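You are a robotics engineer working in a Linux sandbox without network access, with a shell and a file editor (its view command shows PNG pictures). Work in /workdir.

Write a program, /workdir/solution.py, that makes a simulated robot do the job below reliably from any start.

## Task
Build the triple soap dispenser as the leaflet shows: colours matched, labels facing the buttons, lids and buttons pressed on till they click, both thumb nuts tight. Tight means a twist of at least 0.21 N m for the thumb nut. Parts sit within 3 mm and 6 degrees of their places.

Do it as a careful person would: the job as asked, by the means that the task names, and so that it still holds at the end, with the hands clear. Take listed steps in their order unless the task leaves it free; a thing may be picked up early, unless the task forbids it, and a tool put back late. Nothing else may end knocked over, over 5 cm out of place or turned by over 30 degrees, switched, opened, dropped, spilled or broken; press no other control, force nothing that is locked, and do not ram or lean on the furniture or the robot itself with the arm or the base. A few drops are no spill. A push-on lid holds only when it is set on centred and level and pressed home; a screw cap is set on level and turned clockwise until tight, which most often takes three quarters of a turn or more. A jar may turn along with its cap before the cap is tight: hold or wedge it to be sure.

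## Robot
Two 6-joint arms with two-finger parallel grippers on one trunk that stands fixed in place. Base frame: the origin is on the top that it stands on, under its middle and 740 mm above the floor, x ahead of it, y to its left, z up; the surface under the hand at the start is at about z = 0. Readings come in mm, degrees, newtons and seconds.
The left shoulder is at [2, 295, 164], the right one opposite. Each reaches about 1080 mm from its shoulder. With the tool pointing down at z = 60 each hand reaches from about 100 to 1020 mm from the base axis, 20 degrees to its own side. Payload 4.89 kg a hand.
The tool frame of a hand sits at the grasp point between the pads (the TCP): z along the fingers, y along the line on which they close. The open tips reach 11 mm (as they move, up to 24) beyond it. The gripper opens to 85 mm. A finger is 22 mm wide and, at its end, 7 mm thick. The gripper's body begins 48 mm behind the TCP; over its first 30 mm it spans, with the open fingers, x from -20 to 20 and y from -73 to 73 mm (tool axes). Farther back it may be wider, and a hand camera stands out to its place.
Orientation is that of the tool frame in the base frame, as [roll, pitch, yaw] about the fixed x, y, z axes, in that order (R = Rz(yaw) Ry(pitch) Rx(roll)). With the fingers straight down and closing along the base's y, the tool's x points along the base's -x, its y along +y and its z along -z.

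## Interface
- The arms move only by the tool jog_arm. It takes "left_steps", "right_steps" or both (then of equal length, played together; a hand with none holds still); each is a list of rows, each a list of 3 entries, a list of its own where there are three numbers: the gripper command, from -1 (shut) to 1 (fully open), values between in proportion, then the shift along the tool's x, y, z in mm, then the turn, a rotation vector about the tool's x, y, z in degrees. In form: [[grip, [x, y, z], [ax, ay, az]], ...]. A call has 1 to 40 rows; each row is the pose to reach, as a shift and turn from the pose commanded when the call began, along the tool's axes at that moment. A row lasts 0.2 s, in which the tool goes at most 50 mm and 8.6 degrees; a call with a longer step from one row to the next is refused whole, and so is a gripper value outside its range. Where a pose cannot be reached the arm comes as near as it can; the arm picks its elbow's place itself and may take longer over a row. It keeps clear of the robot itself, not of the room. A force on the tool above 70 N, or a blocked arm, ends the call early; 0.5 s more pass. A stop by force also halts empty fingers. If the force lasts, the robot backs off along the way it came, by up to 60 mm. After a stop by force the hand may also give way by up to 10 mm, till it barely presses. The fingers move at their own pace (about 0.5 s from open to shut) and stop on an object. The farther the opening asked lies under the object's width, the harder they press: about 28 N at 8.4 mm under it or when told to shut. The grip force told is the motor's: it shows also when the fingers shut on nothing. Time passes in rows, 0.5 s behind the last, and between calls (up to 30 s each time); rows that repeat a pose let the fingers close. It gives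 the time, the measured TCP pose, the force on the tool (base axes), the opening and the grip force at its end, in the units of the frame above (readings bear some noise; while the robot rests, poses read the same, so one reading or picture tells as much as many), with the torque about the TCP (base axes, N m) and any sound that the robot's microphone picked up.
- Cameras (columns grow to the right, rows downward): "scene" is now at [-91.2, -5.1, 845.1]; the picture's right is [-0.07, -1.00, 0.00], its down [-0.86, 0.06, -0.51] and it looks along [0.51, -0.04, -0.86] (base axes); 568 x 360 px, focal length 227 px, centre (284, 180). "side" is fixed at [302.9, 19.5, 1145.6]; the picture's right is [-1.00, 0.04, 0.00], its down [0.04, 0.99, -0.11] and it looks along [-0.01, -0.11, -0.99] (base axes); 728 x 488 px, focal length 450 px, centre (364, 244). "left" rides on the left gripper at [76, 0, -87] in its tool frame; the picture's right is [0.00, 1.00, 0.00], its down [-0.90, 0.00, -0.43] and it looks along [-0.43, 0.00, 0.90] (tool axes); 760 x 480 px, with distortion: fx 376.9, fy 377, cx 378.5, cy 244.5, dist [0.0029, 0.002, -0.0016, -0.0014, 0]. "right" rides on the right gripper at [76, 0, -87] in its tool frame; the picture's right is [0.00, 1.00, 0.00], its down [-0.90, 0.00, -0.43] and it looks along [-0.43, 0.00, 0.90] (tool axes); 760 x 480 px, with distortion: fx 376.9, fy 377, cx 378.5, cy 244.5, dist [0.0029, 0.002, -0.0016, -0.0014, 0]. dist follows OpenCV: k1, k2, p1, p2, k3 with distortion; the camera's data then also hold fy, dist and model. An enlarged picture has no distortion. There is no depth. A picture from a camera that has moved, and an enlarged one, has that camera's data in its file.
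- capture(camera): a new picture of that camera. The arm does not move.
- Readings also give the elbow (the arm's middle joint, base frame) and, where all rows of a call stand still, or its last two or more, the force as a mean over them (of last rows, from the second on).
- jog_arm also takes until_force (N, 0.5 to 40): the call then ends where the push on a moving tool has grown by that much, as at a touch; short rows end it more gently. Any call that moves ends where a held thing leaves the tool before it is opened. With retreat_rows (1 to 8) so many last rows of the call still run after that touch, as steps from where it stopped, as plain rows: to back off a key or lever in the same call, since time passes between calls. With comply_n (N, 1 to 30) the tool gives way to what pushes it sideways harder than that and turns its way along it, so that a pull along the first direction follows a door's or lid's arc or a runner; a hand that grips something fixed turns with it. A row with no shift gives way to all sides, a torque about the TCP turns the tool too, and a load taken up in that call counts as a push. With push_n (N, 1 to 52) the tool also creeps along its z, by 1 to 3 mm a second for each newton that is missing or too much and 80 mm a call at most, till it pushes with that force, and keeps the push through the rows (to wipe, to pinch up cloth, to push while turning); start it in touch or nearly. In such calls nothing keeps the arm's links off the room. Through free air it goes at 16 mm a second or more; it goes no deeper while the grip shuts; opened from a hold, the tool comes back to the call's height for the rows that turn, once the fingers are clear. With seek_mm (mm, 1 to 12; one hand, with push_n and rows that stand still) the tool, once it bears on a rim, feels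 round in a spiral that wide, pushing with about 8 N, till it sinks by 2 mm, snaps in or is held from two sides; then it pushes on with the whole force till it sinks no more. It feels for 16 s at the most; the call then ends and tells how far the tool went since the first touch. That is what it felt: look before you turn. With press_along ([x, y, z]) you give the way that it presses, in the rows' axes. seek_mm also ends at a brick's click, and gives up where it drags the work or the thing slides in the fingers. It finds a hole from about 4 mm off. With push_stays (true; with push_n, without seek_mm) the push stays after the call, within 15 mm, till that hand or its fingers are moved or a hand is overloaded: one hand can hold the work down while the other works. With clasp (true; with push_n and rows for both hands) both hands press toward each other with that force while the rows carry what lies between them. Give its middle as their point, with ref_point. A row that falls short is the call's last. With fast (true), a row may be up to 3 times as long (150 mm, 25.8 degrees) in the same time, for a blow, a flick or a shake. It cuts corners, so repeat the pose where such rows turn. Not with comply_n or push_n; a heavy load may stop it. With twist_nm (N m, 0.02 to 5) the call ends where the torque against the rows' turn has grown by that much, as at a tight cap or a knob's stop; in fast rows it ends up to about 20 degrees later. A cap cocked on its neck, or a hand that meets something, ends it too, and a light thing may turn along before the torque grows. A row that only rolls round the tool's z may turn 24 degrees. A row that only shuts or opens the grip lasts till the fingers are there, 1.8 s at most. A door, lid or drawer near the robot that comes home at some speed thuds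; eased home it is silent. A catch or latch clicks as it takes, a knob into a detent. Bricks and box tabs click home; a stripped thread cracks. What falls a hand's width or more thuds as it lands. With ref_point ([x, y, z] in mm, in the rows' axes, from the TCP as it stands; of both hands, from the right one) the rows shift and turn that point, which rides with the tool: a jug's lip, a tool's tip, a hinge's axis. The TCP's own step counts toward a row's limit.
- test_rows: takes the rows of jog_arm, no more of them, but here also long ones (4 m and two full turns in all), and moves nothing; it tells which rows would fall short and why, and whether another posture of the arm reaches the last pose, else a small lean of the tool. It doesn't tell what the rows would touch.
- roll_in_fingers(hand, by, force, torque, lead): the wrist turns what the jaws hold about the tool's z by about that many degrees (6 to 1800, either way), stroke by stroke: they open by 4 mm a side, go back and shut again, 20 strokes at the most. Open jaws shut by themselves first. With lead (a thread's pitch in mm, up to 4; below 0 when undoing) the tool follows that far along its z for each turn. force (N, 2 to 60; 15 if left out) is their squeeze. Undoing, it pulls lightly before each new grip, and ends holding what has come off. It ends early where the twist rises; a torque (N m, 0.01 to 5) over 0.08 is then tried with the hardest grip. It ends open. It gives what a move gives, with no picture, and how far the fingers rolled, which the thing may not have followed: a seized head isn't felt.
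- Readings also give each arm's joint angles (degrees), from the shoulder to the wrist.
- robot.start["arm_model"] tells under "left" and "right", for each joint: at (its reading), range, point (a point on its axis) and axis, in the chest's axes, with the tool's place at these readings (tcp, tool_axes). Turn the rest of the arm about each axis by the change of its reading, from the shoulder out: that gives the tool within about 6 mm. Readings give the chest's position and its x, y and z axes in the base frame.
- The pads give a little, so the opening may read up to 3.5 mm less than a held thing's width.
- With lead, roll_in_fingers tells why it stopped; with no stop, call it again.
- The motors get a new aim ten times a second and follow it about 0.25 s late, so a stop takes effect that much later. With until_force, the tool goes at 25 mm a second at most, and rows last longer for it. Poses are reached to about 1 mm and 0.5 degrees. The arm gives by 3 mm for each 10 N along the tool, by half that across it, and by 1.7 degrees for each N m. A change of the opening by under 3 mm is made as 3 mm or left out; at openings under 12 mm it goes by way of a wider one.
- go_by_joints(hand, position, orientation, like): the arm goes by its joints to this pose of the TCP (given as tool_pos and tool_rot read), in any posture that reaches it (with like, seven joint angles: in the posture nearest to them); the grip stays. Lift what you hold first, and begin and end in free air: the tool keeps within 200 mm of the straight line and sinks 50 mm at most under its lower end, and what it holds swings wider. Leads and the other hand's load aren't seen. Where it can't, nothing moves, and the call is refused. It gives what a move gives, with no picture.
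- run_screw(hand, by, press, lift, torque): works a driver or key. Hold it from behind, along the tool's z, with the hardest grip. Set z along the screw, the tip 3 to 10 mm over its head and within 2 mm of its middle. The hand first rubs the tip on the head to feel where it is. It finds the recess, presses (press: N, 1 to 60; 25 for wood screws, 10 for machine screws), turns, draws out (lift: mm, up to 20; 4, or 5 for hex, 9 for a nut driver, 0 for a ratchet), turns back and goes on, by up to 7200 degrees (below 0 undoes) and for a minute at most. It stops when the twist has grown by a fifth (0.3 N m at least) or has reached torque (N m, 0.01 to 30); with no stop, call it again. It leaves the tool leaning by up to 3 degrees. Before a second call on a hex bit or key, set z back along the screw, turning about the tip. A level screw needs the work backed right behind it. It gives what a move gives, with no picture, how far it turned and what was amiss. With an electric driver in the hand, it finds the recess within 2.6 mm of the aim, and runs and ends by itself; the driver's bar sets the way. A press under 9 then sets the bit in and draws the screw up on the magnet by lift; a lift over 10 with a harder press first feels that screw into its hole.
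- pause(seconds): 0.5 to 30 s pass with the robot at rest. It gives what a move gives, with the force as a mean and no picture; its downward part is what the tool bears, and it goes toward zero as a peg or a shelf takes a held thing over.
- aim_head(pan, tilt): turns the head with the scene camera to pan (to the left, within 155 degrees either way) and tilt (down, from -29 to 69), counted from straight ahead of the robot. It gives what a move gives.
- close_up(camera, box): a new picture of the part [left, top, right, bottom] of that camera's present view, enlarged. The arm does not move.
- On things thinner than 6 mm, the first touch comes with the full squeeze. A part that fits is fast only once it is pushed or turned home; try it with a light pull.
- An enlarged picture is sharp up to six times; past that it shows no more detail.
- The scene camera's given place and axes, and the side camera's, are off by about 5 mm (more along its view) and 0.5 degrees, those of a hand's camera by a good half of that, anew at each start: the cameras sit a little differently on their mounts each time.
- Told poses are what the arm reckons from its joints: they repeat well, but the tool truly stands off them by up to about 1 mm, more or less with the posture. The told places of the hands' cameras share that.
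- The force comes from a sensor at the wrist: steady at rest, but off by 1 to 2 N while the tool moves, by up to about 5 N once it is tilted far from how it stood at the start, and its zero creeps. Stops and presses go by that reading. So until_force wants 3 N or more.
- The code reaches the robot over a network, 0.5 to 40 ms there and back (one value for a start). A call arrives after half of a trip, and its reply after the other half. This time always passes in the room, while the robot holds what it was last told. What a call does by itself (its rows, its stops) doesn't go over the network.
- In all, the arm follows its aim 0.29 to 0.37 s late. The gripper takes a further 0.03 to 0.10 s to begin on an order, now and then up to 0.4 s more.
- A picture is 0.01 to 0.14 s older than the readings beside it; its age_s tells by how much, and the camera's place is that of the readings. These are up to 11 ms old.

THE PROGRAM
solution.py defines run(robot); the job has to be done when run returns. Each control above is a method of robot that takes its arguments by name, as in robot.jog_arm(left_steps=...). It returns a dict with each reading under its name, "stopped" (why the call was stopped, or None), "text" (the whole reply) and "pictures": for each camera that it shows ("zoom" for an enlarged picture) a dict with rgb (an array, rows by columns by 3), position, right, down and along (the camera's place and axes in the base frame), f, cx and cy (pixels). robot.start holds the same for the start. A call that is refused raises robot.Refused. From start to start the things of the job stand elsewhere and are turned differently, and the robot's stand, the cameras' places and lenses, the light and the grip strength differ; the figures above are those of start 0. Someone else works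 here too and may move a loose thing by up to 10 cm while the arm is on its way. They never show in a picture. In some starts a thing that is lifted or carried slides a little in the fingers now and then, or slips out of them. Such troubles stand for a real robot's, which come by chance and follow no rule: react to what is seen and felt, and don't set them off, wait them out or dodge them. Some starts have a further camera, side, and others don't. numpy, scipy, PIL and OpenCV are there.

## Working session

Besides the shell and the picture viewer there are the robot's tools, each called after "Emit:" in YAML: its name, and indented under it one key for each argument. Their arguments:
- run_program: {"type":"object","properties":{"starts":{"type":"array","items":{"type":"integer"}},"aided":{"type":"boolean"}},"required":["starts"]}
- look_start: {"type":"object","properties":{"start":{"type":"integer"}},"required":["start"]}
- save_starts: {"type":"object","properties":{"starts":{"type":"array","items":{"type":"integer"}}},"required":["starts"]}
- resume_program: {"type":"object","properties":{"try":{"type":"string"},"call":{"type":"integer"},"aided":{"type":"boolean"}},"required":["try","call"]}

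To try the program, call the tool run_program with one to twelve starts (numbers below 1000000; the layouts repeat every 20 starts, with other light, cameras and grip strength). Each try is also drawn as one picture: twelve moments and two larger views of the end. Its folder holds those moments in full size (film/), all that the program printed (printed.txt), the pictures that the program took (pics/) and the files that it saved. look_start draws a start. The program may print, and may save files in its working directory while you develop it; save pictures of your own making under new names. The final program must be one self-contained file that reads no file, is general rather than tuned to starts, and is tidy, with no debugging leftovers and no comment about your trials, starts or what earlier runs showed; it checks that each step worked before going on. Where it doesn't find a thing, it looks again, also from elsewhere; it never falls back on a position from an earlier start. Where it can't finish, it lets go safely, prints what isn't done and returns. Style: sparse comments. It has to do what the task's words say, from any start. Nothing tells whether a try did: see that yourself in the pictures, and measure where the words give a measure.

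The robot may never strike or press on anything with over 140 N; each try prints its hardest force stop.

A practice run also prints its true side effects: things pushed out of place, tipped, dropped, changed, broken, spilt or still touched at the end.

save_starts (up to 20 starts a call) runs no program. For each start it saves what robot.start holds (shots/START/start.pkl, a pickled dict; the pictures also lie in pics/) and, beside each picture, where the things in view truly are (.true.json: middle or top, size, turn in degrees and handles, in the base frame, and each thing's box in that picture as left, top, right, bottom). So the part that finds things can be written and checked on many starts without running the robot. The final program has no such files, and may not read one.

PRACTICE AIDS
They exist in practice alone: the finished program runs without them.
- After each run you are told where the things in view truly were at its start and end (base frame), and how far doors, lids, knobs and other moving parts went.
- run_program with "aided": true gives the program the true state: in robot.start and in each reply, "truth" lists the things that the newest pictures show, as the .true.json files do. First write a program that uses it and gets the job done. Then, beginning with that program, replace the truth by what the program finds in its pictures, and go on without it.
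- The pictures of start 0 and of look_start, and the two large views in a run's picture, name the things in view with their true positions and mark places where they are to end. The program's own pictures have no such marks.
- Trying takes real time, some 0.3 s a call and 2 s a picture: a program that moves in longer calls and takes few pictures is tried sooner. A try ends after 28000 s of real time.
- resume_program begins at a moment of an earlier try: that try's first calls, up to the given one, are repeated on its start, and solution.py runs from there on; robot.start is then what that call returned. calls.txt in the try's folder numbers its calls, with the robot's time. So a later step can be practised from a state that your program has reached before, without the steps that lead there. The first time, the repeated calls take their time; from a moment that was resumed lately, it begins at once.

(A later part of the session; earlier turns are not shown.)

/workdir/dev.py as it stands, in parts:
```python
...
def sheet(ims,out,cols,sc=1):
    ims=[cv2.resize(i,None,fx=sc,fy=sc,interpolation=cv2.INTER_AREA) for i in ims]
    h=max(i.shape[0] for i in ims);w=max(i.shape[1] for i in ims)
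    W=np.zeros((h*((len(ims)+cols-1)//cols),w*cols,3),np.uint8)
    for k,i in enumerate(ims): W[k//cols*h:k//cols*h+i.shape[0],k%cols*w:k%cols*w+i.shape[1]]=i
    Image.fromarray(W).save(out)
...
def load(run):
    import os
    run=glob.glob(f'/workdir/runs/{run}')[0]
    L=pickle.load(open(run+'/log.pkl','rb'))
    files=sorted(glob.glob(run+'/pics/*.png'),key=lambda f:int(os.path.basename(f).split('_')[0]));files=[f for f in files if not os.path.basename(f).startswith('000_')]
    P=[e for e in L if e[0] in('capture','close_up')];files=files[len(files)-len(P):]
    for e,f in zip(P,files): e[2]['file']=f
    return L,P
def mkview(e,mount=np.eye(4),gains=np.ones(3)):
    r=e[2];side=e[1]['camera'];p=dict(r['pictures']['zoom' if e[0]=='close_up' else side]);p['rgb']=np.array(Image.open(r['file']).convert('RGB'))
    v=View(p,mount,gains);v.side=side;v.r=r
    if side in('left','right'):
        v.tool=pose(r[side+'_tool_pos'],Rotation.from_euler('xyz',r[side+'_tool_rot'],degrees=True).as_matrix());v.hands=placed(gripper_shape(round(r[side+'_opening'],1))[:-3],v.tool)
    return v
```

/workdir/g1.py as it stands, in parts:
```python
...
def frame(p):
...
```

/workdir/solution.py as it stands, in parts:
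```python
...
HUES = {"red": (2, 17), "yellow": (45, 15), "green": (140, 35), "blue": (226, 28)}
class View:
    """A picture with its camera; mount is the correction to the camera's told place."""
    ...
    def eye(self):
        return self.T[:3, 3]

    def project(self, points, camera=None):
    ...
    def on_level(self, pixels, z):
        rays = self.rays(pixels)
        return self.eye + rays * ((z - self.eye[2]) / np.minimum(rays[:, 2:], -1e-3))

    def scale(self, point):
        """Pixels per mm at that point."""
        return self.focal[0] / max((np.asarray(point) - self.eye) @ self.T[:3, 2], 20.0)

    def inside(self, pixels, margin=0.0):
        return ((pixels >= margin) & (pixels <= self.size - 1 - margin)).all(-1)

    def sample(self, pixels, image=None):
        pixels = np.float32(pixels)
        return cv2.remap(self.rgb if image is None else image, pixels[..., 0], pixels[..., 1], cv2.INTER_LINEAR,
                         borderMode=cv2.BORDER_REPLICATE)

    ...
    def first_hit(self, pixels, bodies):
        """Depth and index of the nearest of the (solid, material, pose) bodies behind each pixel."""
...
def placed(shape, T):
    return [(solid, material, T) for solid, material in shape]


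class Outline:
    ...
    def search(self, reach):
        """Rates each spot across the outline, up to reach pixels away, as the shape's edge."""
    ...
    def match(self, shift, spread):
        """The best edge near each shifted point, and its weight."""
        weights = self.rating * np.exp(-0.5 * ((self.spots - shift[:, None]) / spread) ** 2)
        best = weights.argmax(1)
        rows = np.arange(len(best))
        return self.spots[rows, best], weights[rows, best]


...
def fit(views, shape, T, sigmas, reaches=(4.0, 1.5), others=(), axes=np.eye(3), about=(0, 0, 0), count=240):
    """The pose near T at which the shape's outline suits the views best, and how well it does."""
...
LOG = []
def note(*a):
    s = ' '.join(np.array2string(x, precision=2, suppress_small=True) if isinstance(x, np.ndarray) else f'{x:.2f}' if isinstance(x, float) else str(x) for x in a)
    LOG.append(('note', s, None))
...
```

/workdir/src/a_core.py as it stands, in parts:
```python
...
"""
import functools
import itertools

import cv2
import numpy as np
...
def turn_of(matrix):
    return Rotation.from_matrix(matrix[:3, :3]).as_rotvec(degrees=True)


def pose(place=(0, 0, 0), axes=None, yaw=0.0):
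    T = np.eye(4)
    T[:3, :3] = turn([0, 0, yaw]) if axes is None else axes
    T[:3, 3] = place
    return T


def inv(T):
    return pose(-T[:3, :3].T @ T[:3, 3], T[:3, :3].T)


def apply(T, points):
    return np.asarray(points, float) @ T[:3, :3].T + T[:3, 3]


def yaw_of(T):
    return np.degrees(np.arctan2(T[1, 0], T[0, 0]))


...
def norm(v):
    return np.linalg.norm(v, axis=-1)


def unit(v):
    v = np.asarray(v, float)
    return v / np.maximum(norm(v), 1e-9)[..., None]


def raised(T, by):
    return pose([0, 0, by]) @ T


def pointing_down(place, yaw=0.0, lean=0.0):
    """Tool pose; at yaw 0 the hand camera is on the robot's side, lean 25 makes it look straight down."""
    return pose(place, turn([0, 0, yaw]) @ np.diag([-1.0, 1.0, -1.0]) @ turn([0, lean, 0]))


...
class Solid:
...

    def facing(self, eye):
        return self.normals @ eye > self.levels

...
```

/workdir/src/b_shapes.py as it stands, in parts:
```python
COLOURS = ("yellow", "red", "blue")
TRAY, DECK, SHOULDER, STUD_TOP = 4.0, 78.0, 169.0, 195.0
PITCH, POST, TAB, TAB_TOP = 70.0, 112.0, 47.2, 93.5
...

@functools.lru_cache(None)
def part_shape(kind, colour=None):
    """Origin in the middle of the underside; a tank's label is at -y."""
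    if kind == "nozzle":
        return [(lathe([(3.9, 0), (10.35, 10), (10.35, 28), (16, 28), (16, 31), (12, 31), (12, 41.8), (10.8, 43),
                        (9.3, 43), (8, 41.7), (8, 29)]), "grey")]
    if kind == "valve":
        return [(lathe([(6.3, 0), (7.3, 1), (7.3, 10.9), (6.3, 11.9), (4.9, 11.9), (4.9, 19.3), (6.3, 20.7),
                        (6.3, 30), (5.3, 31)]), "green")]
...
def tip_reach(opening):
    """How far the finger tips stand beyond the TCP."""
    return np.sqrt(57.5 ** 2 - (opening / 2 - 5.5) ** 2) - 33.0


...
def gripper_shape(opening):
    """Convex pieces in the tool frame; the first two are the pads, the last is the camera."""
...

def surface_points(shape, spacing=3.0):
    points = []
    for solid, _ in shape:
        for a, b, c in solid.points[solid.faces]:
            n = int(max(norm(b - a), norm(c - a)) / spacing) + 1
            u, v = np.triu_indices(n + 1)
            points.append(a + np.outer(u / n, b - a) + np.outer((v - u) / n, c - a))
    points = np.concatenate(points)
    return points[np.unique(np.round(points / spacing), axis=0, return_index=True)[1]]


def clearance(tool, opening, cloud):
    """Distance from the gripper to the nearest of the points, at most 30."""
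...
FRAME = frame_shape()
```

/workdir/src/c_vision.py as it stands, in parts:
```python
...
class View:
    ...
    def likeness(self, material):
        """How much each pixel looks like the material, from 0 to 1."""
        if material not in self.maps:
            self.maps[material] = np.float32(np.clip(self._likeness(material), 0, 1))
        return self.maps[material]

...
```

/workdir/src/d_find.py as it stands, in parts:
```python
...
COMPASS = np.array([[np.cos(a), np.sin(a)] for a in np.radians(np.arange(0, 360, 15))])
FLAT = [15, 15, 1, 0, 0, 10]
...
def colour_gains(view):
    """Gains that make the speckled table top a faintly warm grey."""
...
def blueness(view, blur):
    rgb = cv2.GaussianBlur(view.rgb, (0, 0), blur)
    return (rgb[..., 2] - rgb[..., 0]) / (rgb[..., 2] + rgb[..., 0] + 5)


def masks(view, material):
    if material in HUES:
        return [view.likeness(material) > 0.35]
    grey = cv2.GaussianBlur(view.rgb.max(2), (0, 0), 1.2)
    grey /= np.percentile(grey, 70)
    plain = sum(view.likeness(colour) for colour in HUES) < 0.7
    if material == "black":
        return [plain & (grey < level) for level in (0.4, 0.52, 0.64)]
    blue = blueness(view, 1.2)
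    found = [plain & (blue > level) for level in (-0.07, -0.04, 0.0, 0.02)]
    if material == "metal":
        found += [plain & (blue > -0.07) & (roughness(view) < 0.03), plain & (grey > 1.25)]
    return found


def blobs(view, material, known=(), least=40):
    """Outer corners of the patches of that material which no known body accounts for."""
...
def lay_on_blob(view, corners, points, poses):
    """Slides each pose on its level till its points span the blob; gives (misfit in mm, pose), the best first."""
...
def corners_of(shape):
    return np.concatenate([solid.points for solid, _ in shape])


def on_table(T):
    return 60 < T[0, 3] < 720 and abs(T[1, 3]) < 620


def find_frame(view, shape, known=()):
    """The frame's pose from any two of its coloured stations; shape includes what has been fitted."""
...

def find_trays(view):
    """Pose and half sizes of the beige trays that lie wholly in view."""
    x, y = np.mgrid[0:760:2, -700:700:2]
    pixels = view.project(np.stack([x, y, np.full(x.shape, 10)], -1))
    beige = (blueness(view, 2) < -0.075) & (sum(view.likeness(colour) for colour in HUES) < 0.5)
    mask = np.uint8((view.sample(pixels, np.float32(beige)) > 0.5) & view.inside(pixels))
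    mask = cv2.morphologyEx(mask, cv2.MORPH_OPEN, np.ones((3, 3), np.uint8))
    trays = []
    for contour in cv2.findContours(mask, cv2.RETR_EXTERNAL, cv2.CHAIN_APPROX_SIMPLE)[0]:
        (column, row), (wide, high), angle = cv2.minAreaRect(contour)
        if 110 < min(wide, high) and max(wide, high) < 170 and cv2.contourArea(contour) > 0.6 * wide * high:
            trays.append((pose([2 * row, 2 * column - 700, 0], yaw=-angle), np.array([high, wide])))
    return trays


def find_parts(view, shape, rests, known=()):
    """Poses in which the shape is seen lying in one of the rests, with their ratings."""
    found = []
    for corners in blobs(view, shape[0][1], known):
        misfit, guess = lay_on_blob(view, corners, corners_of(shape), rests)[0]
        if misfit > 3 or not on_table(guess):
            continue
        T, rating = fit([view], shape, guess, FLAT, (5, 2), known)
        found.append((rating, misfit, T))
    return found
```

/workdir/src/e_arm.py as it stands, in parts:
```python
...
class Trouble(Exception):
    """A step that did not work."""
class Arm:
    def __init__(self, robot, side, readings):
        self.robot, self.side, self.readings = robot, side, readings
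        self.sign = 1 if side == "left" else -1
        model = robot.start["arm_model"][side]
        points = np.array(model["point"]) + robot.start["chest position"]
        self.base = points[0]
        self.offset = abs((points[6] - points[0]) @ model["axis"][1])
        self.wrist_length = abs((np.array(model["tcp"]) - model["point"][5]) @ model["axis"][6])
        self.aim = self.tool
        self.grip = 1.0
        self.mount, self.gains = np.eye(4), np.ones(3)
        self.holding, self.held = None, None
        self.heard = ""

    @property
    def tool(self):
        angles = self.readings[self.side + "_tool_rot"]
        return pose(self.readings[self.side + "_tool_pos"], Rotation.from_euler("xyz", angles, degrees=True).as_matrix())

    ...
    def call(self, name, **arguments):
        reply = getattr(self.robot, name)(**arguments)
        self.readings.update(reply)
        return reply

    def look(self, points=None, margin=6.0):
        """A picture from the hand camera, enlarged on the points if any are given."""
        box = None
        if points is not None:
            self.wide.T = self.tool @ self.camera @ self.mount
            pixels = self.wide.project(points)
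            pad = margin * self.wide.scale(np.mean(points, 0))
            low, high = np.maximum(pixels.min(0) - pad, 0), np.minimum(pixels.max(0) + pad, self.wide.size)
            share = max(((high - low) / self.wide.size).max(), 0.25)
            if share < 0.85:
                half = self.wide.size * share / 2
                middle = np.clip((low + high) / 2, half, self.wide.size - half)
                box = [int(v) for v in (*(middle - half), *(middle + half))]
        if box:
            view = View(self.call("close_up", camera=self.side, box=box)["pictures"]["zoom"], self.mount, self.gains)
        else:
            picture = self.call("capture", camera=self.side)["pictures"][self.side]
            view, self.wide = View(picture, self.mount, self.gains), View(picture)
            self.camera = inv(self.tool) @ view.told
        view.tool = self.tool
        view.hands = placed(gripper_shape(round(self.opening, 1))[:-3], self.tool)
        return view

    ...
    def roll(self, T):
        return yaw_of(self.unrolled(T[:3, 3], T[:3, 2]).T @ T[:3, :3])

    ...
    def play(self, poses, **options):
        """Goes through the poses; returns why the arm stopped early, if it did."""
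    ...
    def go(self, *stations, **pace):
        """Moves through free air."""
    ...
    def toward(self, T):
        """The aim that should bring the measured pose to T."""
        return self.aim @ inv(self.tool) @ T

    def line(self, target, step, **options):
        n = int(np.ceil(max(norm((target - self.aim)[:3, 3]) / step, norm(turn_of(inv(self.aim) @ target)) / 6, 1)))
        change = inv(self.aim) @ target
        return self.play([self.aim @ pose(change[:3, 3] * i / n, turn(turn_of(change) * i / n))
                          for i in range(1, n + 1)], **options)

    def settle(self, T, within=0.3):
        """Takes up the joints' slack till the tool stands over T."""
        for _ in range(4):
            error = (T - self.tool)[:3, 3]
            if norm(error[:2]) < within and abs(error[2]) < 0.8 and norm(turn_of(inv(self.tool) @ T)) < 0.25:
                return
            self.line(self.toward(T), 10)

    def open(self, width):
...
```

```bash
cd /workdir; python3 - <<'E'
s=open('dev.py').read()
s=s.replace("    P=[e for e in L if","    acc={}\n    for e in L:\n        if e[2] is not None: acc.update(e[2]);e[2].update(acc)\n    P=[e for e in L if")
open('dev.py','w').write(s)
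E
python3 t1.py
```

```text
2 [] nozzle 0.78/0.7/2 0.75/0.9/3 0.75/0.6/3 valve 0.95/0.6/4 0.95/0.5/3 0.93/0.4/4 tank 0.75/0.9/2 nut 0.29/1.8/535 3.0
2 [(array([ 351., -314.]), -3, array([149., 136.]))] nozzle 0.54/1.7/428 0.53/1.5/364 lid 0.95/0.9/0 0.97/0.9/1 0.97/1.3/1 button 0.90/0.7/1 0.97/0.7/1 0.70/2.2/85 bar 0.90/2.8/1 nut 0.61/1.4/427 0.60/0.6/360 2.2
2 frame (array([-4.51,  1.52, -2.12]), np.float64(0.6), 0.78) [1.05 0.99 0.96] 0.3
2 frame (array([-4.11, -1.8 , -0.72]), np.float64(0.3), 0.82) [0.96 1.   1.04] 0.3
3 [(array([370., 303.]), -3, array([151., 137.]))] nozzle 0.87/1.7/1 0.80/0.9/1 0.80/1.6/2 valve 0.97/0.3/2 0.97/0.3/3 0.96/0.3/2 tank 0.74/1.3/2 nut 0.12/2.9/600 2.2
3 [(array([ 348., -312.]), 8, array([135., 127.]))] nozzle 0.56/1.7/456 0.55/1.7/383 lid 0.92/0.7/2 0.96/0.6/4 0.95/1.3/3 button 0.91/0.7/2 0.98/0.9/4 0.85/1.8/82 bar 0.86/2.9/3 nut 0.67/0.3/457 0.62/0.7/380 2.2
3 frame (array([-3.41,  3.23,  5.78]), np.float64(-0.0), 0.88) [0.95 1.03 1.04] 0.3
3 frame (array([-4.47,  1.8 , -2.73]), np.float64(0.3), 0.88) [0.97 1.01 1.03] 0.3
8 [] nozzle 0.90/2.7/2 0.84/1.5/1 0.82/0.7/1 valve 0.98/0.3/2 0.97/0.3/1 0.95/0.4/1 tank 0.68/1.9/1 0.80/1.2/1 nut 0.18/2.4/459 0.13/2.2/566 0.08/2.4/510 2.3
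8 [(array([ 336., -309.]), 4, array([136., 134.]))] nozzle 0.54/2.0/438 0.54/2.0/366 lid 0.96/1.0/3 0.97/1.0/3 0.97/1.2/3 button 0.92/1.0/3 0.98/1.0/4 0.80/2.0/84 bar 0.90/1.3/3 nut 0.62/0.4/436 0.52/0.9/361 2.1
8 frame (array([ 0.48, -4.03, -1.41]), np.float64(-0.3), 0.86) [0.93 1.   1.08] 0.3
8 frame (array([-1.67, -6.42,  0.53]), np.float64(-0.2), 0.82) [0.94 1.   1.08] 0.3
10 [(array([321., 334.]), -5, array([130., 135.]))] nozzle 0.82/0.6/3 0.79/1.8/3 0.70/1.8/3 valve 0.96/0.4/3 0.95/1.0/4 0.94/0.6/3 tank 0.85/1.5/3 0.86/1.2/3 nut 0.20/2.6/434 0.08/2.5/571 2.7
10 [] nozzle 0.54/1.8/334 0.46/2.1/406 lid 0.97/0.4/4 0.78/0.4/3 0.92/0.9/4 button 0.81/0.8/3 0.87/0.6/4 0.80/1.8/84 bar 0.93/1.5/4 nut 0.60/1.4/406 0.55/1.0/329 2.2
10 frame (array([ 1.25, -8.11,  1.63]), np.float64(0.1), 0.81) [1.02 0.99 0.98] 0.2
10 frame (array([-2.75, -6.63, -0.4 ]), np.float64(-0.2), 0.88) [1.05 0.99 0.96] 0.3
11 [] nozzle 0.82/1.0/1 0.77/1.7/2 0.70/0.7/1 valve 0.96/0.6/1 0.96/0.6/1 0.96/0.3/0 tank 0.72/2.7/1 0.64/1.0/1 nut 0.20/2.6/528 0.10/1.9/573 2.2
11 [(array([ 339., -327.]), 15, array([136., 126.]))] nozzle 0.55/2.4/475 0.55/1.9/394 lid 0.94/0.9/6 0.92/0.9/5 0.97/1.4/5 button 0.89/1.0/6 0.97/1.1/5 0.87/1.6/88 bar 0.90/2.6/5 nut 0.67/0.9/475 0.64/0.5/391 2.1
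11 frame (array([-0.02,  4.26, -2.1 ]), np.float64(0.4), 0.78) [0.97 0.98 1.05] 0.2
11 frame (array([ 4.46,  8.11, -0.78]), np.float64(0.8), 0.84) [0.98 0.99 1.04] 0.2
15 [(array([308., 278.]), 4, array([137., 135.]))] nozzle 0.83/0.7/6 0.81/1.6/7 0.74/1.4/7 0.48/1.5/98 valve 0.97/0.6/8 0.96/0.3/8 0.93/1.9/8 tank 0.76/1.6/6 0.78/1.2/5 0.60/2.1/6 nut 0.17/2.0/513 0.14/1.5/460 0.13/2.8/423 2.9
15 [(array([ 305., -379.]), 3, array([134., 125.]))] nozzle 0.59/2.2/478 0.56/2.3/402 lid 0.93/0.7/1 0.94/0.8/2 0.93/1.1/2 button 0.80/1.2/1 0.86/0.8/1 0.88/1.5/84 bar 0.88/1.0/2 nut 0.74/1.2/480 0.68/0.9/400 2.4
15 frame (array([-2.14,  5.5 , -1.7 ]), np.float64(-0.5), 0.86) [0.94 1.   1.07] 0.2
15 frame (array([-5.54, -1.23, -3.72]), np.float64(-0.1), 0.88) [0.95 1.   1.06] 0.2
```

```bash
cd /workdir; cat > t2.py <<'E'
from dev import *
ims=[]
for s in (2,8,11):
    L,P=load(f'005_start{s}');e=P[0]
    g=colour_gains(mkview(e));v=mkview(e,gains=g)
    c=lambda a:np.uint8(np.clip(a,0,255))[::-1,::-1][180:480,200:560]
    ims+=[c(v.rgb),c(255*np.dstack([v.likeness('red')+v.likeness('yellow'),v.likeness('yellow')+v.likeness('green'),v.likeness('blue')])),c(np.dstack([128+blueness(v,1.2)*800]*3)),c(255*np.dstack([blueness(v,2)<t for t in(-.05,-.075,-.1)]))]
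    for col in COLOURS: print(s,col,[(round(lay_on_blob(v,b,corners_of(part_shape('tank',col)),[pose([0,0,4],yaw=a) for a in range(0,90,10)])[0][0],1)) for b in blobs(v,col)])
sheet(ims,'pics/a.png',4)
E
python3 t2.py
```

```text
2 yellow [np.float64(40.4), np.float64(40.4), np.float64(3.8), np.float64(12.5)]
2 red [np.float64(41.7), np.float64(33.7), np.float64(41.0), np.float64(40.6), np.float64(43.7), np.float64(0.9), np.float64(46.0), np.float64(8.9)]
2 blue [np.float64(41.2), np.float64(43.4), np.float64(43.4), np.float64(5.8), np.float64(8.6), np.float64(29.0)]
8 yellow [np.float64(39.1), np.float64(38.7), np.float64(1.9), np.float64(9.2)]
8 red [np.float64(35.6), np.float64(39.8), np.float64(39.6), np.float64(39.3), np.float64(43.0), np.float64(1.2), np.float64(47.7), np.float64(9.9)]
8 blue [np.float64(40.8), np.float64(42.9), np.float64(42.8), np.float64(4.5), np.float64(14.0)]
11 yellow [np.float64(41.5), np.float64(40.6), np.float64(2.7), np.float64(9.4)]
11 red [np.float64(41.6), np.float64(41.8), np.float64(41.7), np.float64(44.7), np.float64(1.0), np.float64(9.0)]
11 blue [np.float64(45.2), np.float64(45.3), np.float64(4.8), np.float64(10.5)]
```

View /workdir/pics/a.png

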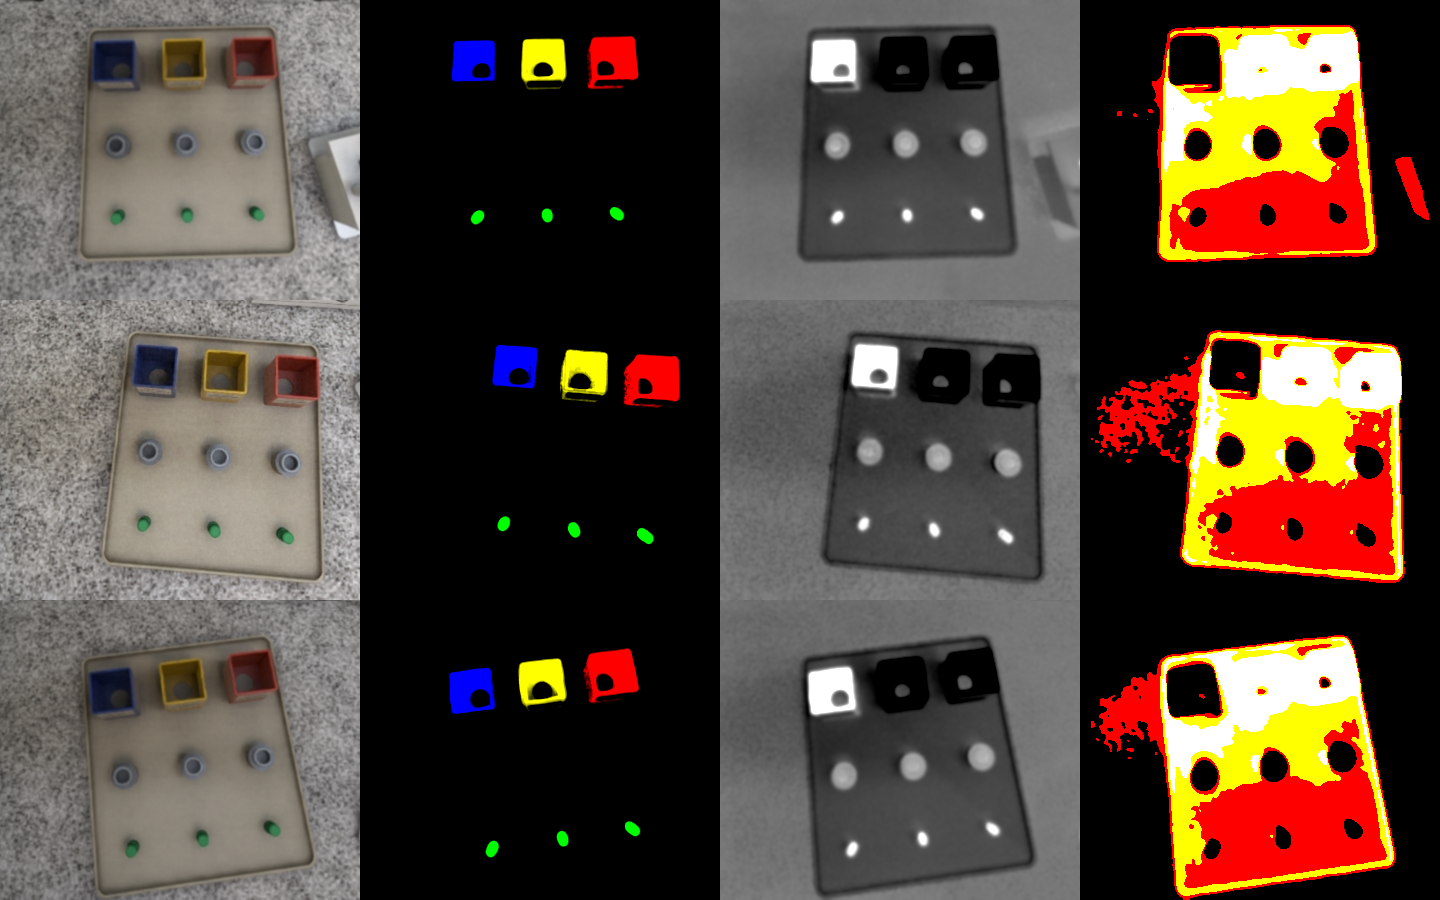

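```bash
cd /workdir; python3 - <<'E'
import re
def sub(f,a,b):
    s=open(f).read();assert a in s,(f,a);open(f,'w').write(s.replace(a,b))
sub('src/a_core.py','import functools','import copy\nimport functools')
sub('src/a_core.py','''    def facing(self, eye):''','''    def moved(self, T):
        other = copy.copy(self)
        other.points, other.normals = apply(T, self.points), self.normals @ T[:3, :3].T
        other.levels = self.levels + other.normals @ T[:3, 3]
        return other

    def facing(self, eye):''')
sub('src/a_core.py','import itertools\n','import itertools\nfrom collections import namedtuple\n')
sub('src/b_shapes.py','''def surface_points(shape, spacing=3.0):
    points = []
    for solid, _ in shape:
        for a, b, c in solid.points[solid.faces]:
            n = int(max(norm(b - a), norm(c - a)) / spacing) + 1
            u, v = np.triu_indices(n + 1)
            points.append(a + np.outer(u / n, b - a) + np.outer((v - u) / n, c - a))
''','''@functools.lru_cache(None)
def surface_points(solid, spacing=3.0):
    points = []
    for a, b, c in solid.points[solid.faces]:
        n = int(max(norm(b - a), norm(c - a)) / spacing) + 1
        u, v = np.triu_indices(n + 1)
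        points.append(a + np.outer(u / n, b - a) + np.outer((v - u) / n, c - a))
''')
s=open('src/d_find.py').read()
s=s[:s.index('def find_parts')]
s=s.replace("beige = (blueness(view, 2) < -0.075) & (sum(view.likeness(colour) for colour in HUES) < 0.5)","beige = (blueness(view, 2) < level) & (sum(view.likeness(colour) for colour in HUES) < 0.5)").replace("def find_trays(view):","def find_trays(view, level):")
s=s.replace("if 110 < min(wide, high) and max(wide, high) < 170","if 128 < min(wide, high) < 146 and 140 < max(wide, high) < 162")
s=s.replace("(-0.07, -0.04, 0.0, 0.02)","(-0.05, -0.02, 0.01, 0.03)").replace("(blue > -0.07)","(blue > -0.05)")
s+='''def brightness(view, shape, T):
    """How bright the shape's place is beside the picture's usual level."""
    hull = cv2.convexHull(np.int32(view.project(apply(T, corners_of(shape)))))
    mask = cv2.fillConvexPoly(np.zeros(view.rgb.shape[:2], np.uint8), hull, 1) > 0
    grey = view.rgb.max(2)
    return np.median(grey[mask]) / np.percentile(grey, 70) if mask.any() else 1.0


def find_parts(view, shape, rests, known=()):
    """(rating, pose) for each place where the shape is seen lying; rests(place) gives the poses it may have there."""
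    found = []
    points, material = corners_of(shape), shape[0][1]
    allowed = np.clip(0.1 * np.ptp(points, axis=0).max(), 3, 8)
    for corners in blobs(view, material, known):
        place = view.on_level([corners.mean(0)], 20)[0]
        size = np.ptp(corners @ COMPASS.T, axis=0).max() / view.scale(place)
        if not 0.3 < size / norm(np.ptp(points, axis=0)) < 1.6:
            continue
        misfit, guess = lay_on_blob(view, corners, points, rests(place))[0]
        if misfit < allowed and on_table(guess):
            T, rating = fit([view], shape, guess, FLAT, (3 + misfit, 2), known)
            light = brightness(view, shape, T)
            if rating > 0.4 and not (material == "grey" and light < 0.55) and not (material == "black" and light > 0.6):
                found.append((rating - 0.15 * misfit / allowed, T))
    best = []
    for rating, T in sorted(found, key=lambda f: -f[0]):
        if all(norm((T - other)[:2, 3]) > 15 for _, other in best):
            best.append((rating, T))
    return best


def label_turn(views, colour, T, known=()):
    """The turn that brings the tank's -y side onto its label, or None if the views don't tell."""
    x, z = np.mgrid[-16:17:4, 28:54:3].reshape(2, -1)
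    shares = {}
    for view, angle in itertools.product(views, (0, 90, 180, 270)):
        side = T @ pose(yaw=angle)
        points = apply(side, np.c_[x, np.full(len(x), -26.2), z])
        if unit(view.eye - points.mean(0)) @ side[:3, 1] < -0.3:
            pixels = view.project(points)
            seen = view.inside(pixels, 2)
            seen &= view.first_hit(pixels, list(known) + view.hands)[0] > apply(inv(view.T), points)[:, 2]
            if seen.mean() > 0.4:
                shares[angle] = (view.sample(pixels[seen, None], view.likeness(colour)) < 0.3).mean()
    pale = [angle for angle, share in shares.items() if share > 0.6]
    if not pale and len(shares) == 3:
        return 540 - sum(shares)
    return pale[0] if len(pale) == 1 else None


'''
open('src/d_find.py','w').write(s)
sub('src/e_arm.py','''        box = None
        if points''','''        if self.stirred:
            self.call("pause", seconds=0.5)
            self.stirred = False
        box = None
        if points''')
sub('src/e_arm.py','''            picture = self.call("capture", camera=self.side)["pictures"][self.side]
            view, self.wide = View(picture, self.mount, self.gains), View(picture)
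            self.camera = inv(self.tool) @ view.told
        view.tool = self.tool
        view.hands = placed(gripper_shape(round(self.opening, 1))[:-3], self.tool)
''','''            view = View(self.call("capture", camera=self.side)["pictures"][self.side], self.mount, self.gains)
        view.tool = view.told @ inv(self.camera)
        view.hands = placed(gripper_shape(round(self.opening, 1))[:-3], view.tool)
''')
sub('src/e_arm.py','''        self.heard = ""
''','''        self.wide = View(robot.start["pictures"][side])
        self.camera = inv(self.tool) @ self.wide.told
        self.stirred = False
        self.heard = ""
''')
sub('src/e_arm.py','''        self.readings.update(reply)
''','''        self.readings.update(reply)
        self.stirred |= name in ("jog_arm", "roll_in_fingers")
        self.heard += reply["text"]
''')
E
cat > src/f_job.py <<'E'
# ---------------------------------------------------------------- the job

# width and tips: where the fingers take it; entry: how deep it slides into its seat; period: its symmetry
Kind = namedtuple("Kind", "width tips grip_yaws grip_shifts entry period")
ANY_YAW = range(0, 360, 15)
KINDS = {
    "nozzle": Kind(24.0, 32.5, ANY_YAW, (0,), 28, 15),
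    "valve": Kind(12.6, 20.0, ANY_YAW, (0,), 15, 15),
    "tank": Kind(52.0, 47.0, (0, 90, 180, 270), (0,), 12, 360),
    "lid": Kind(18.0, 13.5, range(0, 360, 45), (0,), 6, 90),
    "button": Kind(40.0, 9.0, (90, 270), (-3.5, 3.5), 16, 180),
    "bar": Kind(26.0, -4.0, (0, 180), (35,), 26, 180),
    "nut": Kind(30.0, 2.5, ANY_YAW, (0,), 18, 15),
}
STEPS = ([("nozzle", None, [x, 0, DECK - 28]) for x in (-PITCH, 0, PITCH)]
         + [("valve", None, [x, 0, DECK + 1]) for x in (-PITCH, 0, PITCH)]
         + [(kind, colour, [(k - 1) * PITCH, y, z])
            for kind, y, z in (("tank", 0, DECK), ("lid", 0, DECK + 66), ("button", -TAB, DECK))
            for k, colour in enumerate(COLOURS)]
         + [("bar", None, [0, 0, SHOULDER])]
         + [("nut", None, [x, 0, SHOULDER + 8]) for x in (-POST, POST)])


class Part:
    def __init__(self, kind, colour, T):
        self.kind, self.colour, self.T = kind, colour, T
        self.shape, self.spec = part_shape(kind, colour), KINDS[kind]
        self.cloud = np.concatenate([surface_points(solid) for solid, _ in self.shape])
        self.corners = corners_of(self.shape)
        self.labelled = kind != "tank"

    def grasps(self):
        """Tool poses in the part's frame from which it can be fitted."""
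        height = self.spec.tips + tip_reach(self.spec.width)
        return [pointing_down([0, 0, height], yaw) @ pose([shift, 0, 0])
                for yaw in self.spec.grip_yaws for shift in self.spec.grip_shifts]


class Job:
    def __init__(self, robot):
        readings = dict(robot.start)
        self.arms = [Arm(robot, side, readings) for side in ("left", "right")]
        self.frame = None
        self.trays = []
        self.loose = []
        self.fitted = []  # their poses are relative to the frame

    # ------------------------------------------------------------ what is where

    def assembly(self, without=None):
        return FRAME + [(solid.moved(part.T), material) for part in self.fitted if part is not without
                        for solid, material in part.shape]

    def bodies(self, without=None, frame=True):
        found = placed(self.assembly(without), self.frame) if frame and self.frame is not None else []
        for part in self.loose:
            found += placed(part.shape, part.T) if part is not without else []
        for arm in self.arms:
            found += placed(arm.holding.shape, arm.tool @ arm.held) if arm.holding not in (None, without) else []
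        return found

    def obstacles(self, without=None):
        clouds = [apply(part.T, part.cloud) for part in self.loose if part is not without]
        if self.frame is not None:
            clouds += [apply(self.frame, surface_points(solid)) for solid, _ in FRAME]
            clouds += [apply(self.frame @ part.T, part.cloud) for part in self.fitted if part is not without]
        return clouds

    def floor(self, place):
        on_tray = any((abs(apply(inv(T), place)[:2]) < half).all() for T, half in self.trays)
        return TRAY if on_tray or len(self.trays) < 2 else 0.0

    def rests(self, kind, place):
        z = self.floor(place) + (9 if kind == "bar" else 0)
        yaws = {"tank": range(0, 90, 10), "lid": range(0, 90, 10), "button": range(0, 180, 10), "bar": range(0, 180, 2)}
        return [pose([0, 0, z], yaw=a) for a in yaws.get(kind, [0])]

    def take_stock(self, view):
        """Notes the trays and the parts that the view shows and that are still missing."""
        for level in (-0.055, -0.07, -0.045):
            for T, half in find_trays(view, level):
                if all(norm((T - other)[:3, 3]) > 150 for other, _ in self.trays):
                    self.trays.append((T, half))
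        for kind in ("tank", "lid", "button", "valve", "bar", "nut", "nozzle"):
            for colour in {step[1] for step in STEPS if step[0] == kind}:
                have = self.loose + self.fitted + [arm.holding for arm in self.arms if arm.holding]
                missing = (sum(step[:2] == (kind, colour) for step in STEPS)
                           - sum((part.kind, part.colour) == (kind, colour) for part in have))
                if missing:
                    found = find_parts(view, part_shape(kind, colour), functools.partial(self.rests, kind), self.bodies())
                    self.loose += [Part(kind, colour, T) for _, T in found[:missing]]
                    for r, T in found: note('found', kind, colour, r, T[:3, 3])  #D

    def track_frame(self, view, close=False):
        shape, others = self.assembly(), self.bodies(frame=False)
        rating = 0.0
        if self.frame is not None:
            about = apply(inv(self.frame), view.tool[:3, 3])
            sigmas, reaches = ([1.5, 1.5, 0.4, 0, 0, 0.1], (2, 0.8)) if close else ([3, 3, 0.4, 0, 0, 1], (4, 1.5))
            T, rating = fit([view], shape, self.frame, sigmas, reaches, others, about=about, count=2400)
            note('frame', close, rating, T[:3, 3], yaw_of(T), 'moved', (T - self.frame)[:3, 3])  #D
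        if rating < 0.5:
            T = find_frame(view, shape, others)
            if T is None:
                return False
        self.frame = T
        return True

    def track_held(self, arm, view):
        part = arm.holding
        sigmas = [2, 0.5, 0.15, 0, 0.5, 2 if part.kind == "lid" else 0.2]
        T, rating = fit([view], part.shape, view.tool @ arm.held, sigmas, (3, 1.5, 0.7), self.bodies(part),
                        view.tool[:3, :3], apply(inv(arm.held), [0, 0, 15]), count=600)
        held = inv(view.tool) @ T
        note('held', rating, held[:3, 3], 'moved', (held - arm.held)[:3, 3], turn_of(held @ inv(arm.held)))  #D
        arm.held = held

    # ------------------------------------------------------------ getting about

    def lookout(self, arm):
        return pointing_down([440, arm.sign * 310, 420], 0, 22)

    def travel(self, arm, target):
        """Goes up, across and down to the target."""
        other = self.arms[arm is self.arms[0]]
        if norm((other.aim - self.lookout(other))[:3, 3]) > 20:
            self.hop(other, self.lookout(other))
        self.hop(arm, target)

    def hop(self, arm, target):
        hang = apply(arm.held, arm.holding.corners)[:, 2].max() if arm.holding else 24
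        far = norm((target - arm.aim)[:2, 3]) > 12 or norm(turn_of(inv(arm.aim) @ target)) > 8
        level = max(arm.aim[2, 3], target[2, 3], STUD_TOP + 20 + hang if far else 0)
        stations = [raised(T, level - T[2, 3]) for T in (arm.aim, target) if level > T[2, 3] + 1]
        arm.go(*stations, target)

    def pose_cost(self, arm, T, opening, clouds, watch=None):
        """How awkward it is to come straight down to that pose; infinite where it can't be done."""
        room = min(arm.room(raised(T, z)) for z in (0, 60, 130))
        if room < 0:
            return np.inf
        cost = abs(arm.roll(T)) / 30 + max(0, 25 - room) / 5
        for cloud in clouds:
            if norm(cloud[:, :2] - T[:2, 3]).min() < 150:
                gap = min(clearance(raised(T, z), opening, cloud) for z in (0, 20, 50))
                if gap < 1.5:
                    return np.inf
                cost += max(0, 13 - gap) ** 2 / 5
                if watch is not None:
                    ray = (raised(T, 25) @ arm.camera)[:3, 3] - watch
                    along = (cloud - watch) @ unit(ray)
                    cost += 6 * ((along > 20) & (along < norm(ray)) & (norm(np.cross(cloud - watch, unit(ray))) < 6)).any()
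        return cost

    def seats(self, part, place):
        return [pose(place, yaw=a) for a in range(0, 360, part.spec.period)]

    def plan(self, arm, part, place):
        """The best grasp by which the arm can take the part and fit it."""
        clouds, memo, options = self.obstacles(part), {}, []
        for grasp in part.grasps():
            costs = []
            for seat in self.seats(part, place):
                key = tuple(np.round(seat @ grasp, 2).ravel() + 0.0)
                if key not in memo:
                    memo[key] = self.pose_cost(arm, self.frame @ seat @ grasp, part.spec.width + 8, clouds,
                                               apply(self.frame @ seat, [0, 0, part.spec.entry]))
                costs.append(memo[key])
            options.append((min(costs) + self.pose_cost(arm, part.T @ grasp, part.spec.width + 14, clouds), grasp))
        for cost, grasp in sorted(options, key=lambda o: o[0])[:5]:
            T = part.T @ grasp
            note('plan', cost, arm.roll(T), arm.room(T))  #D
            if cost < np.inf and arm.reaches([raised(arm.aim, 60), raised(T, 240 - T[2, 3]), raised(T, 60), T]):
                return grasp
        return None

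    # ------------------------------------------------------------ steps

    def survey(self):
        for arm in self.arms:
            arm.go(raised(arm.aim, max(0, 340 - arm.aim[2, 3])), self.lookout(arm))
        for arm in reversed(self.arms):
            views = [arm.look()]
            self.travel(arm, pointing_down([420, 0, 330], 0, 22))
            views.append(arm.look())
            fingers = gripper_shape(round(arm.opening, 1))[:-3]
            for view in views:
                view.T, view.hands = arm.camera, []
            T, rating = fit(views, fingers, np.eye(4), [3, 3, 3, 0.05, 0.02, 0.1], (8, 4, 2, 1),
                            about=arm.camera[:3, 3], count=500)
            arm.mount = inv(arm.camera) @ inv(T) @ arm.camera
            arm.gains = colour_gains(views[0])
            note('mount', arm.side, rating, arm.mount[:3, 3], turn_of(arm.mount), arm.gains, arm.opening)  #D
            LOG.append(('cal', (arm.side, arm.mount, arm.gains, arm.camera), None))  #D
            for view in reversed(views):
                view.T, view.hands, view.maps = view.told @ arm.mount, placed(fingers, view.tool), {}
                view.rgb *= np.float32(arm.gains)
            self.track_frame(views[1])
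            self.take_stock(views[0])

    def pick(self, arm, part, place):
        if not part.labelled:
            self.travel(arm, pointing_down(apply(part.T, [0, 0, 170]) - [25, 0, 0]))
            view = arm.look(apply(part.T, part.corners), 15)
            part.T, rating = fit([view], part.shape, part.T, [5, 5, 0.3, 0, 0, 5], (6, 3, 1), self.bodies(part))
            angle = label_turn([view], part.colour, part.T, self.bodies(part))
            note('label', rating, angle)  #D
            part.T, part.labelled = part.T @ pose(yaw=angle), True
        grasp = self.plan(arm, part, place)
        if grasp is None:
            raise Trouble("no grasp")
        arm.grip = (part.spec.width + 14) / 42.5 - 1
        self.travel(arm, raised(part.T @ grasp, 60))
        view = arm.look(apply(part.T, part.corners), 12)
        T, rating = fit([view], part.shape, part.T, [4, 4, 0.2, 0, 0, 4 * (part.spec.period > 15)], (4, 2, 0.8), self.bodies(part), count=500)
        note('seen', rating, T[:3, 3], yaw_of(T), 'moved', (T - part.T)[:3, 3])  #D
        if rating < 0.45:
            raise Trouble("the part is not where it was")
        part.T = T
        arm.go(raised(T @ grasp, 30))
        arm.settle(raised(T @ grasp, 28), 0.5)
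        if arm.line(arm.toward(T @ grasp), 4, until_force=6):
            raise Trouble("the fingers met something")
        arm.open(0)
        note('grip', arm.opening, (arm.tool - T @ grasp)[:3, 3])  #D
        if abs(arm.opening - part.spec.width) > 2.5:
            raise Trouble("the grip missed")
        arm.holding, arm.held = part, inv(arm.tool) @ T
        arm.held[1, 3] = 0
        self.loose.remove(part)
        arm.go(raised(arm.aim, 60), step=15)
        self.track_held(arm, arm.look(apply(arm.tool @ arm.held, part.corners)))

    def insert(self, arm, part, place):
        clouds, entry = self.obstacles(), part.spec.entry
        seat = min(self.seats(part, place), key=lambda s: self.pose_cost(
            arm, self.frame @ s @ inv(arm.held), part.spec.width + 8, clouds, apply(self.frame @ s, [0, 0, entry])))

        def goal(height):
            return raised(self.frame @ seat @ inv(arm.held), height)

        def gap():
            return (inv(self.frame @ seat) @ arm.tool @ arm.held)[:3, 3]

        self.travel(arm, goal(max(STUD_TOP + 20 - place[2], 60)))
        view = arm.look()
        self.track_held(arm, view)
        if not self.track_frame(view):
            raise Trouble("the frame is not in sight")
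        arm.go(goal(entry + 14), step=20)
        view = arm.look(np.r_[apply(arm.tool @ arm.held, part.corners), apply(self.frame @ seat, part.corners)], 15)
        self.track_held(arm, view)
        self.track_frame(view, True)
        arm.line(arm.toward(goal(entry + 8)), 4)
        arm.settle(goal(entry + 4))
        zero = arm.force
        note('hover', gap(), zero)  #D
        arm.heard = ""
        stopped = arm.line(arm.toward(goal(-3)), 1.5, until_force=5)
        note('touch', gap(), arm.force - zero, stopped, 'click' in arm.heard)  #D
        if part.kind in ("lid", "button"):
            for f in (10, 15, 20, 25, 30, 40, 50):
                stopped = arm.play([arm.aim] * 5, push_n=f)
                note('push', f, gap(), arm.force - zero, stopped, 'click' in arm.heard)  #D
                if "click" in arm.heard:
                    note(arm.readings['text'])  #D
                    break
        if part.kind == "nut":
            for by in (360, 720, 1800, 1800, 1800):
                reply = arm.call("roll_in_fingers", hand=arm.side, by=by, torque=0.3, lead=1.5)
                arm.aim = arm.tool
                note('roll', gap(), reply['text'])  #D
                if 'twist' in reply['text']:
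                    break
        arm.open(part.spec.width + 8)
        arm.holding, part.T = None, seat
        self.fitted.append(part)
        arm.go(raised(arm.aim, 60), step=15)
        view = arm.look(apply(self.frame @ seat, part.corners), 20)
        T, rating = fit([view], part.shape, self.frame @ seat, [1, 1, 3, 0, 0, 2], (4, 2, 0.8), self.bodies(part), count=500)
        note('check', rating, (inv(self.frame @ seat) @ T)[:3, 3])  #D

    def build(self):
        self.survey()
        for kind, colour, place in STEPS:
            note('=====', kind, colour, place)  #D
            part = next(p for p in self.loose if (p.kind, p.colour) == (kind, colour))
            arm = self.arms[int(part.T[1, 3] < self.frame[1, 3])]
            self.pick(arm, part, place)
            self.insert(arm, part, place)


def run(robot):
    Job(robot).build()
E
cat > mk.sh <<'E'
#!/bin/bash
# mk.sh dev|final
cd /workdir
if [ "$1" = final ]; then cat src/[a-y]_*.py | grep -v '#D$' > solution.py; else cat src/[a-z]_*.py > solution.py; fi
python3 -c "import ast;ast.parse(open('solution.py').read())"
E
chmod +x mk.sh; cat > notes.py <<'E'
import pickle,sys,glob,re
for run in sorted(glob.glob('/workdir/runs/'+sys.argv[1])):
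    L=pickle.load(open(run+'/log.pkl','rb'));n=-1;t=0;p=-1;print('#',run.split('/')[-1])
    for e in L:
        if e[2] is not None: n+=1;t=e[2].get('clock',t);p+=e[0] in('capture','close_up')
        if e[0] in('note','refused') and (len(sys.argv)<3 or re.search(sys.argv[2],e[1])):
            print(f'c{n} p{p} t{t:.0f}',' | '.join(l for l in re.sub(' +',' ',e[1]).split('\n') if not re.match('chest|head|.*joint|.*elbow',l)))
E
./mk.sh dev
```

```text
(no output)
```

Emit:
run_program:
  starts: [3]
  aided: true

```text
start 3: the program crashed; ended at 23 s after 13 calls; force stops 0; side effects: none; picture: runs/006_start3/film.png
truly, at the start (base frame, mm): dispenser frame middle [370.0, 19.0, 97.0], turned 33.0 degrees; dispenser nozzle middle [359.0, 389.0, 26.0], turned -93.0 degrees; rubber valve middle [274.0, 394.0, 20.0], turned -93.0 degrees; soap tank middle [454.0, 298.0, 40.0], turned -93.0 degrees; dispenser nozzle middle [355.0, 303.0, 26.0], turned -93.0 degrees; rubber valve middle [270.0, 308.0, 20.0], turned -93.0 degrees; soap tank middle [450.0, 212.0, 40.0], turned -93.0 degrees; dispenser nozzle middle [350.0, 217.0, 26.0], turned -93.0 degrees; rubber valve middle [265.0, 222.0, 20.0], turned -93.0 degrees; soap tank middle [459.0, 384.0, 40.0], turned -93.0 degrees; lock bar middle [481.0, -290.0, 17.0], turned -82.0 degrees; tank lid middle [418.0, -385.0, 16.0], turned -82.0 degrees; push button middle [342.0, -395.0, 17.0], turned -82.0 degrees; tank lid middle [396.0, -215.0, 16.0], turned -82.0 degrees; push button middle [331.0, -310.0, 17.0], turned -82.0 degrees; tank lid middle [407.0, -300.0, 16.0], turned -82.0 degrees
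truly, at the end (base frame, mm): dispenser frame middle [370.0, 19.0, 97.0], turned 33.0 degrees; dispenser nozzle middle [359.0, 389.0, 26.0], turned -93.0 degrees; rubber valve middle [274.0, 394.0, 20.0], turned -93.0 degrees; soap tank middle [454.0, 298.0, 40.0], turned -93.0 degrees; dispenser nozzle middle [355.0, 303.0, 26.0], turned -93.0 degrees; rubber valve middle [270.0, 308.0, 20.0], turned -93.0 degrees; soap tank middle [450.0, 212.0, 40.0], turned -93.0 degrees; dispenser nozzle middle [350.0, 217.0, 26.0], turned -93.0 degrees; rubber valve middle [265.0, 222.0, 20.0], turned -93.0 degrees; soap tank middle [459.0, 384.0, 40.0], turned -93.0 degrees; lock bar middle [481.0, -290.0, 17.0], turned -82.0 degrees; tank lid middle [418.0, -385.0, 16.0], turned -82.0 degrees; push button middle [342.0, -395.0, 17.0], turned -82.0 degrees; tank lid middle [396.0, -215.0, 16.0], turned -82.0 degrees; push button middle [331.0, -310.0, 17.0], turned -82.0 degrees; tank lid middle [407.0, -300.0, 16.0], turned -82.0 degrees
Traceback (most recent call last):
  File "solution.py", line 1126, in run
    try: _run(_Rec(robot))
         ~~~~^^^^^^^^^^^^^
  File "solution.py", line 1103, in run
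    Job(robot).build()
    ~~~~~~~~~~~~~~~~^^
  File "solution.py", line 1098, in build
    self.pick(arm, part, place)
    ~~~~~~~~~^^^^^^^^^^^^^^^^^^
  File "solution.py", line 1020, in pick
    raise Trouble("no grasp")
<run_path>.Trouble: no grasp
real 23 cpu 7
Traceback (most recent call last):
  File "solution.py", line 1126, in run
    try: _run(_Rec(robot))
         ~~~~^^^^^^^^^^^^^
  File "solution.py", line 1103, in run
    Job(robot).build()
    ~~~~~~~~~~~~~~~~^^
  File "solution.py", line 1098, in build
    self.pick(arm, part, place)
    ~~~~~~~~~^^^^^^^^^^^^^^^^^^
  File "solution.py", line 1020, in pick
    raise Trouble("no grasp")
<run_path>.Trouble: no grasp
```

```bash
cd /workdir; python3 notes.py '006*'
```

```text
# 006_start3
c7 p1 t11 mount right 0.67 [ 1.22 1.7 -3.38] [-0. -0.02 0.3 ] [0.97 1.01 1.02] 85.20
c7 p1 t11 found tank blue 0.31 [ 402.62 -299.26 4. ]
c7 p1 t11 found lid red 0.80 [ 394.86 -215.55 4. ]
c7 p1 t11 found lid yellow 0.95 [ 417.88 -386.42 3.78]
c7 p1 t11 found button red 0.88 [ 329.54 -311.26 4.02]
c7 p1 t11 found button yellow 0.84 [ 341.42 -396.28 3.86]
c7 p1 t11 found button blue 0.65 [ 318.39 -226.27 3.87]
c7 p1 t11 found bar None 0.92 [ 480.78 -291.14 12.73]
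c7 p1 t11 found nut None 0.65 [ 272.26 -365.02 4.25]
c7 p1 t11 found nut None 0.63 [ 260.18 -274.77 4.21]
c7 p1 t11 found nozzle None 0.34 [ 184.93 -398.12 3.94]
c13 p3 t23 mount left 0.65 [-1.4 -0.69 5.26] [-0. 0.04 0.1 ] [0.94 1.03 1.04] 85.20
c13 p3 t23 frame False 0.89 [369.78 17.34 0.5 ] 32.95 moved [ 0.74 -0.53 -0.1 ]
c13 p3 t23 found tank red 0.79 [450.14 210.02 3.95]
c13 p3 t23 found tank yellow 0.78 [454.62 296.51 4.1 ]
c13 p3 t23 found lid blue 0.51 [470.36 395.88 4.07]
c13 p3 t23 found valve None 0.97 [269.58 306.09 3.98]
c13 p3 t23 found valve None 0.96 [264.92 220.29 3.99]
c13 p3 t23 found valve None 0.95 [274.35 391.84 3.97]
c13 p3 t23 found nozzle None 0.85 [359.01 387.67 3.91]
c13 p3 t23 found nozzle None 0.76 [349.61 215.49 4.07]
c13 p3 t23 found nozzle None 0.75 [354.54 301.78 3.93]
c13 p3 t23 ===== nozzle None [-70.0, 0, 50.0]
c13 p3 t23 plan inf -79.57 -74.40
c13 p3 t23 plan inf -94.57 -80.15
c13 p3 t23 plan inf -109.57 -65.51
c13 p3 t23 plan inf -124.57 -52.06
c13 p3 t23 plan inf -139.57 -40.82
```

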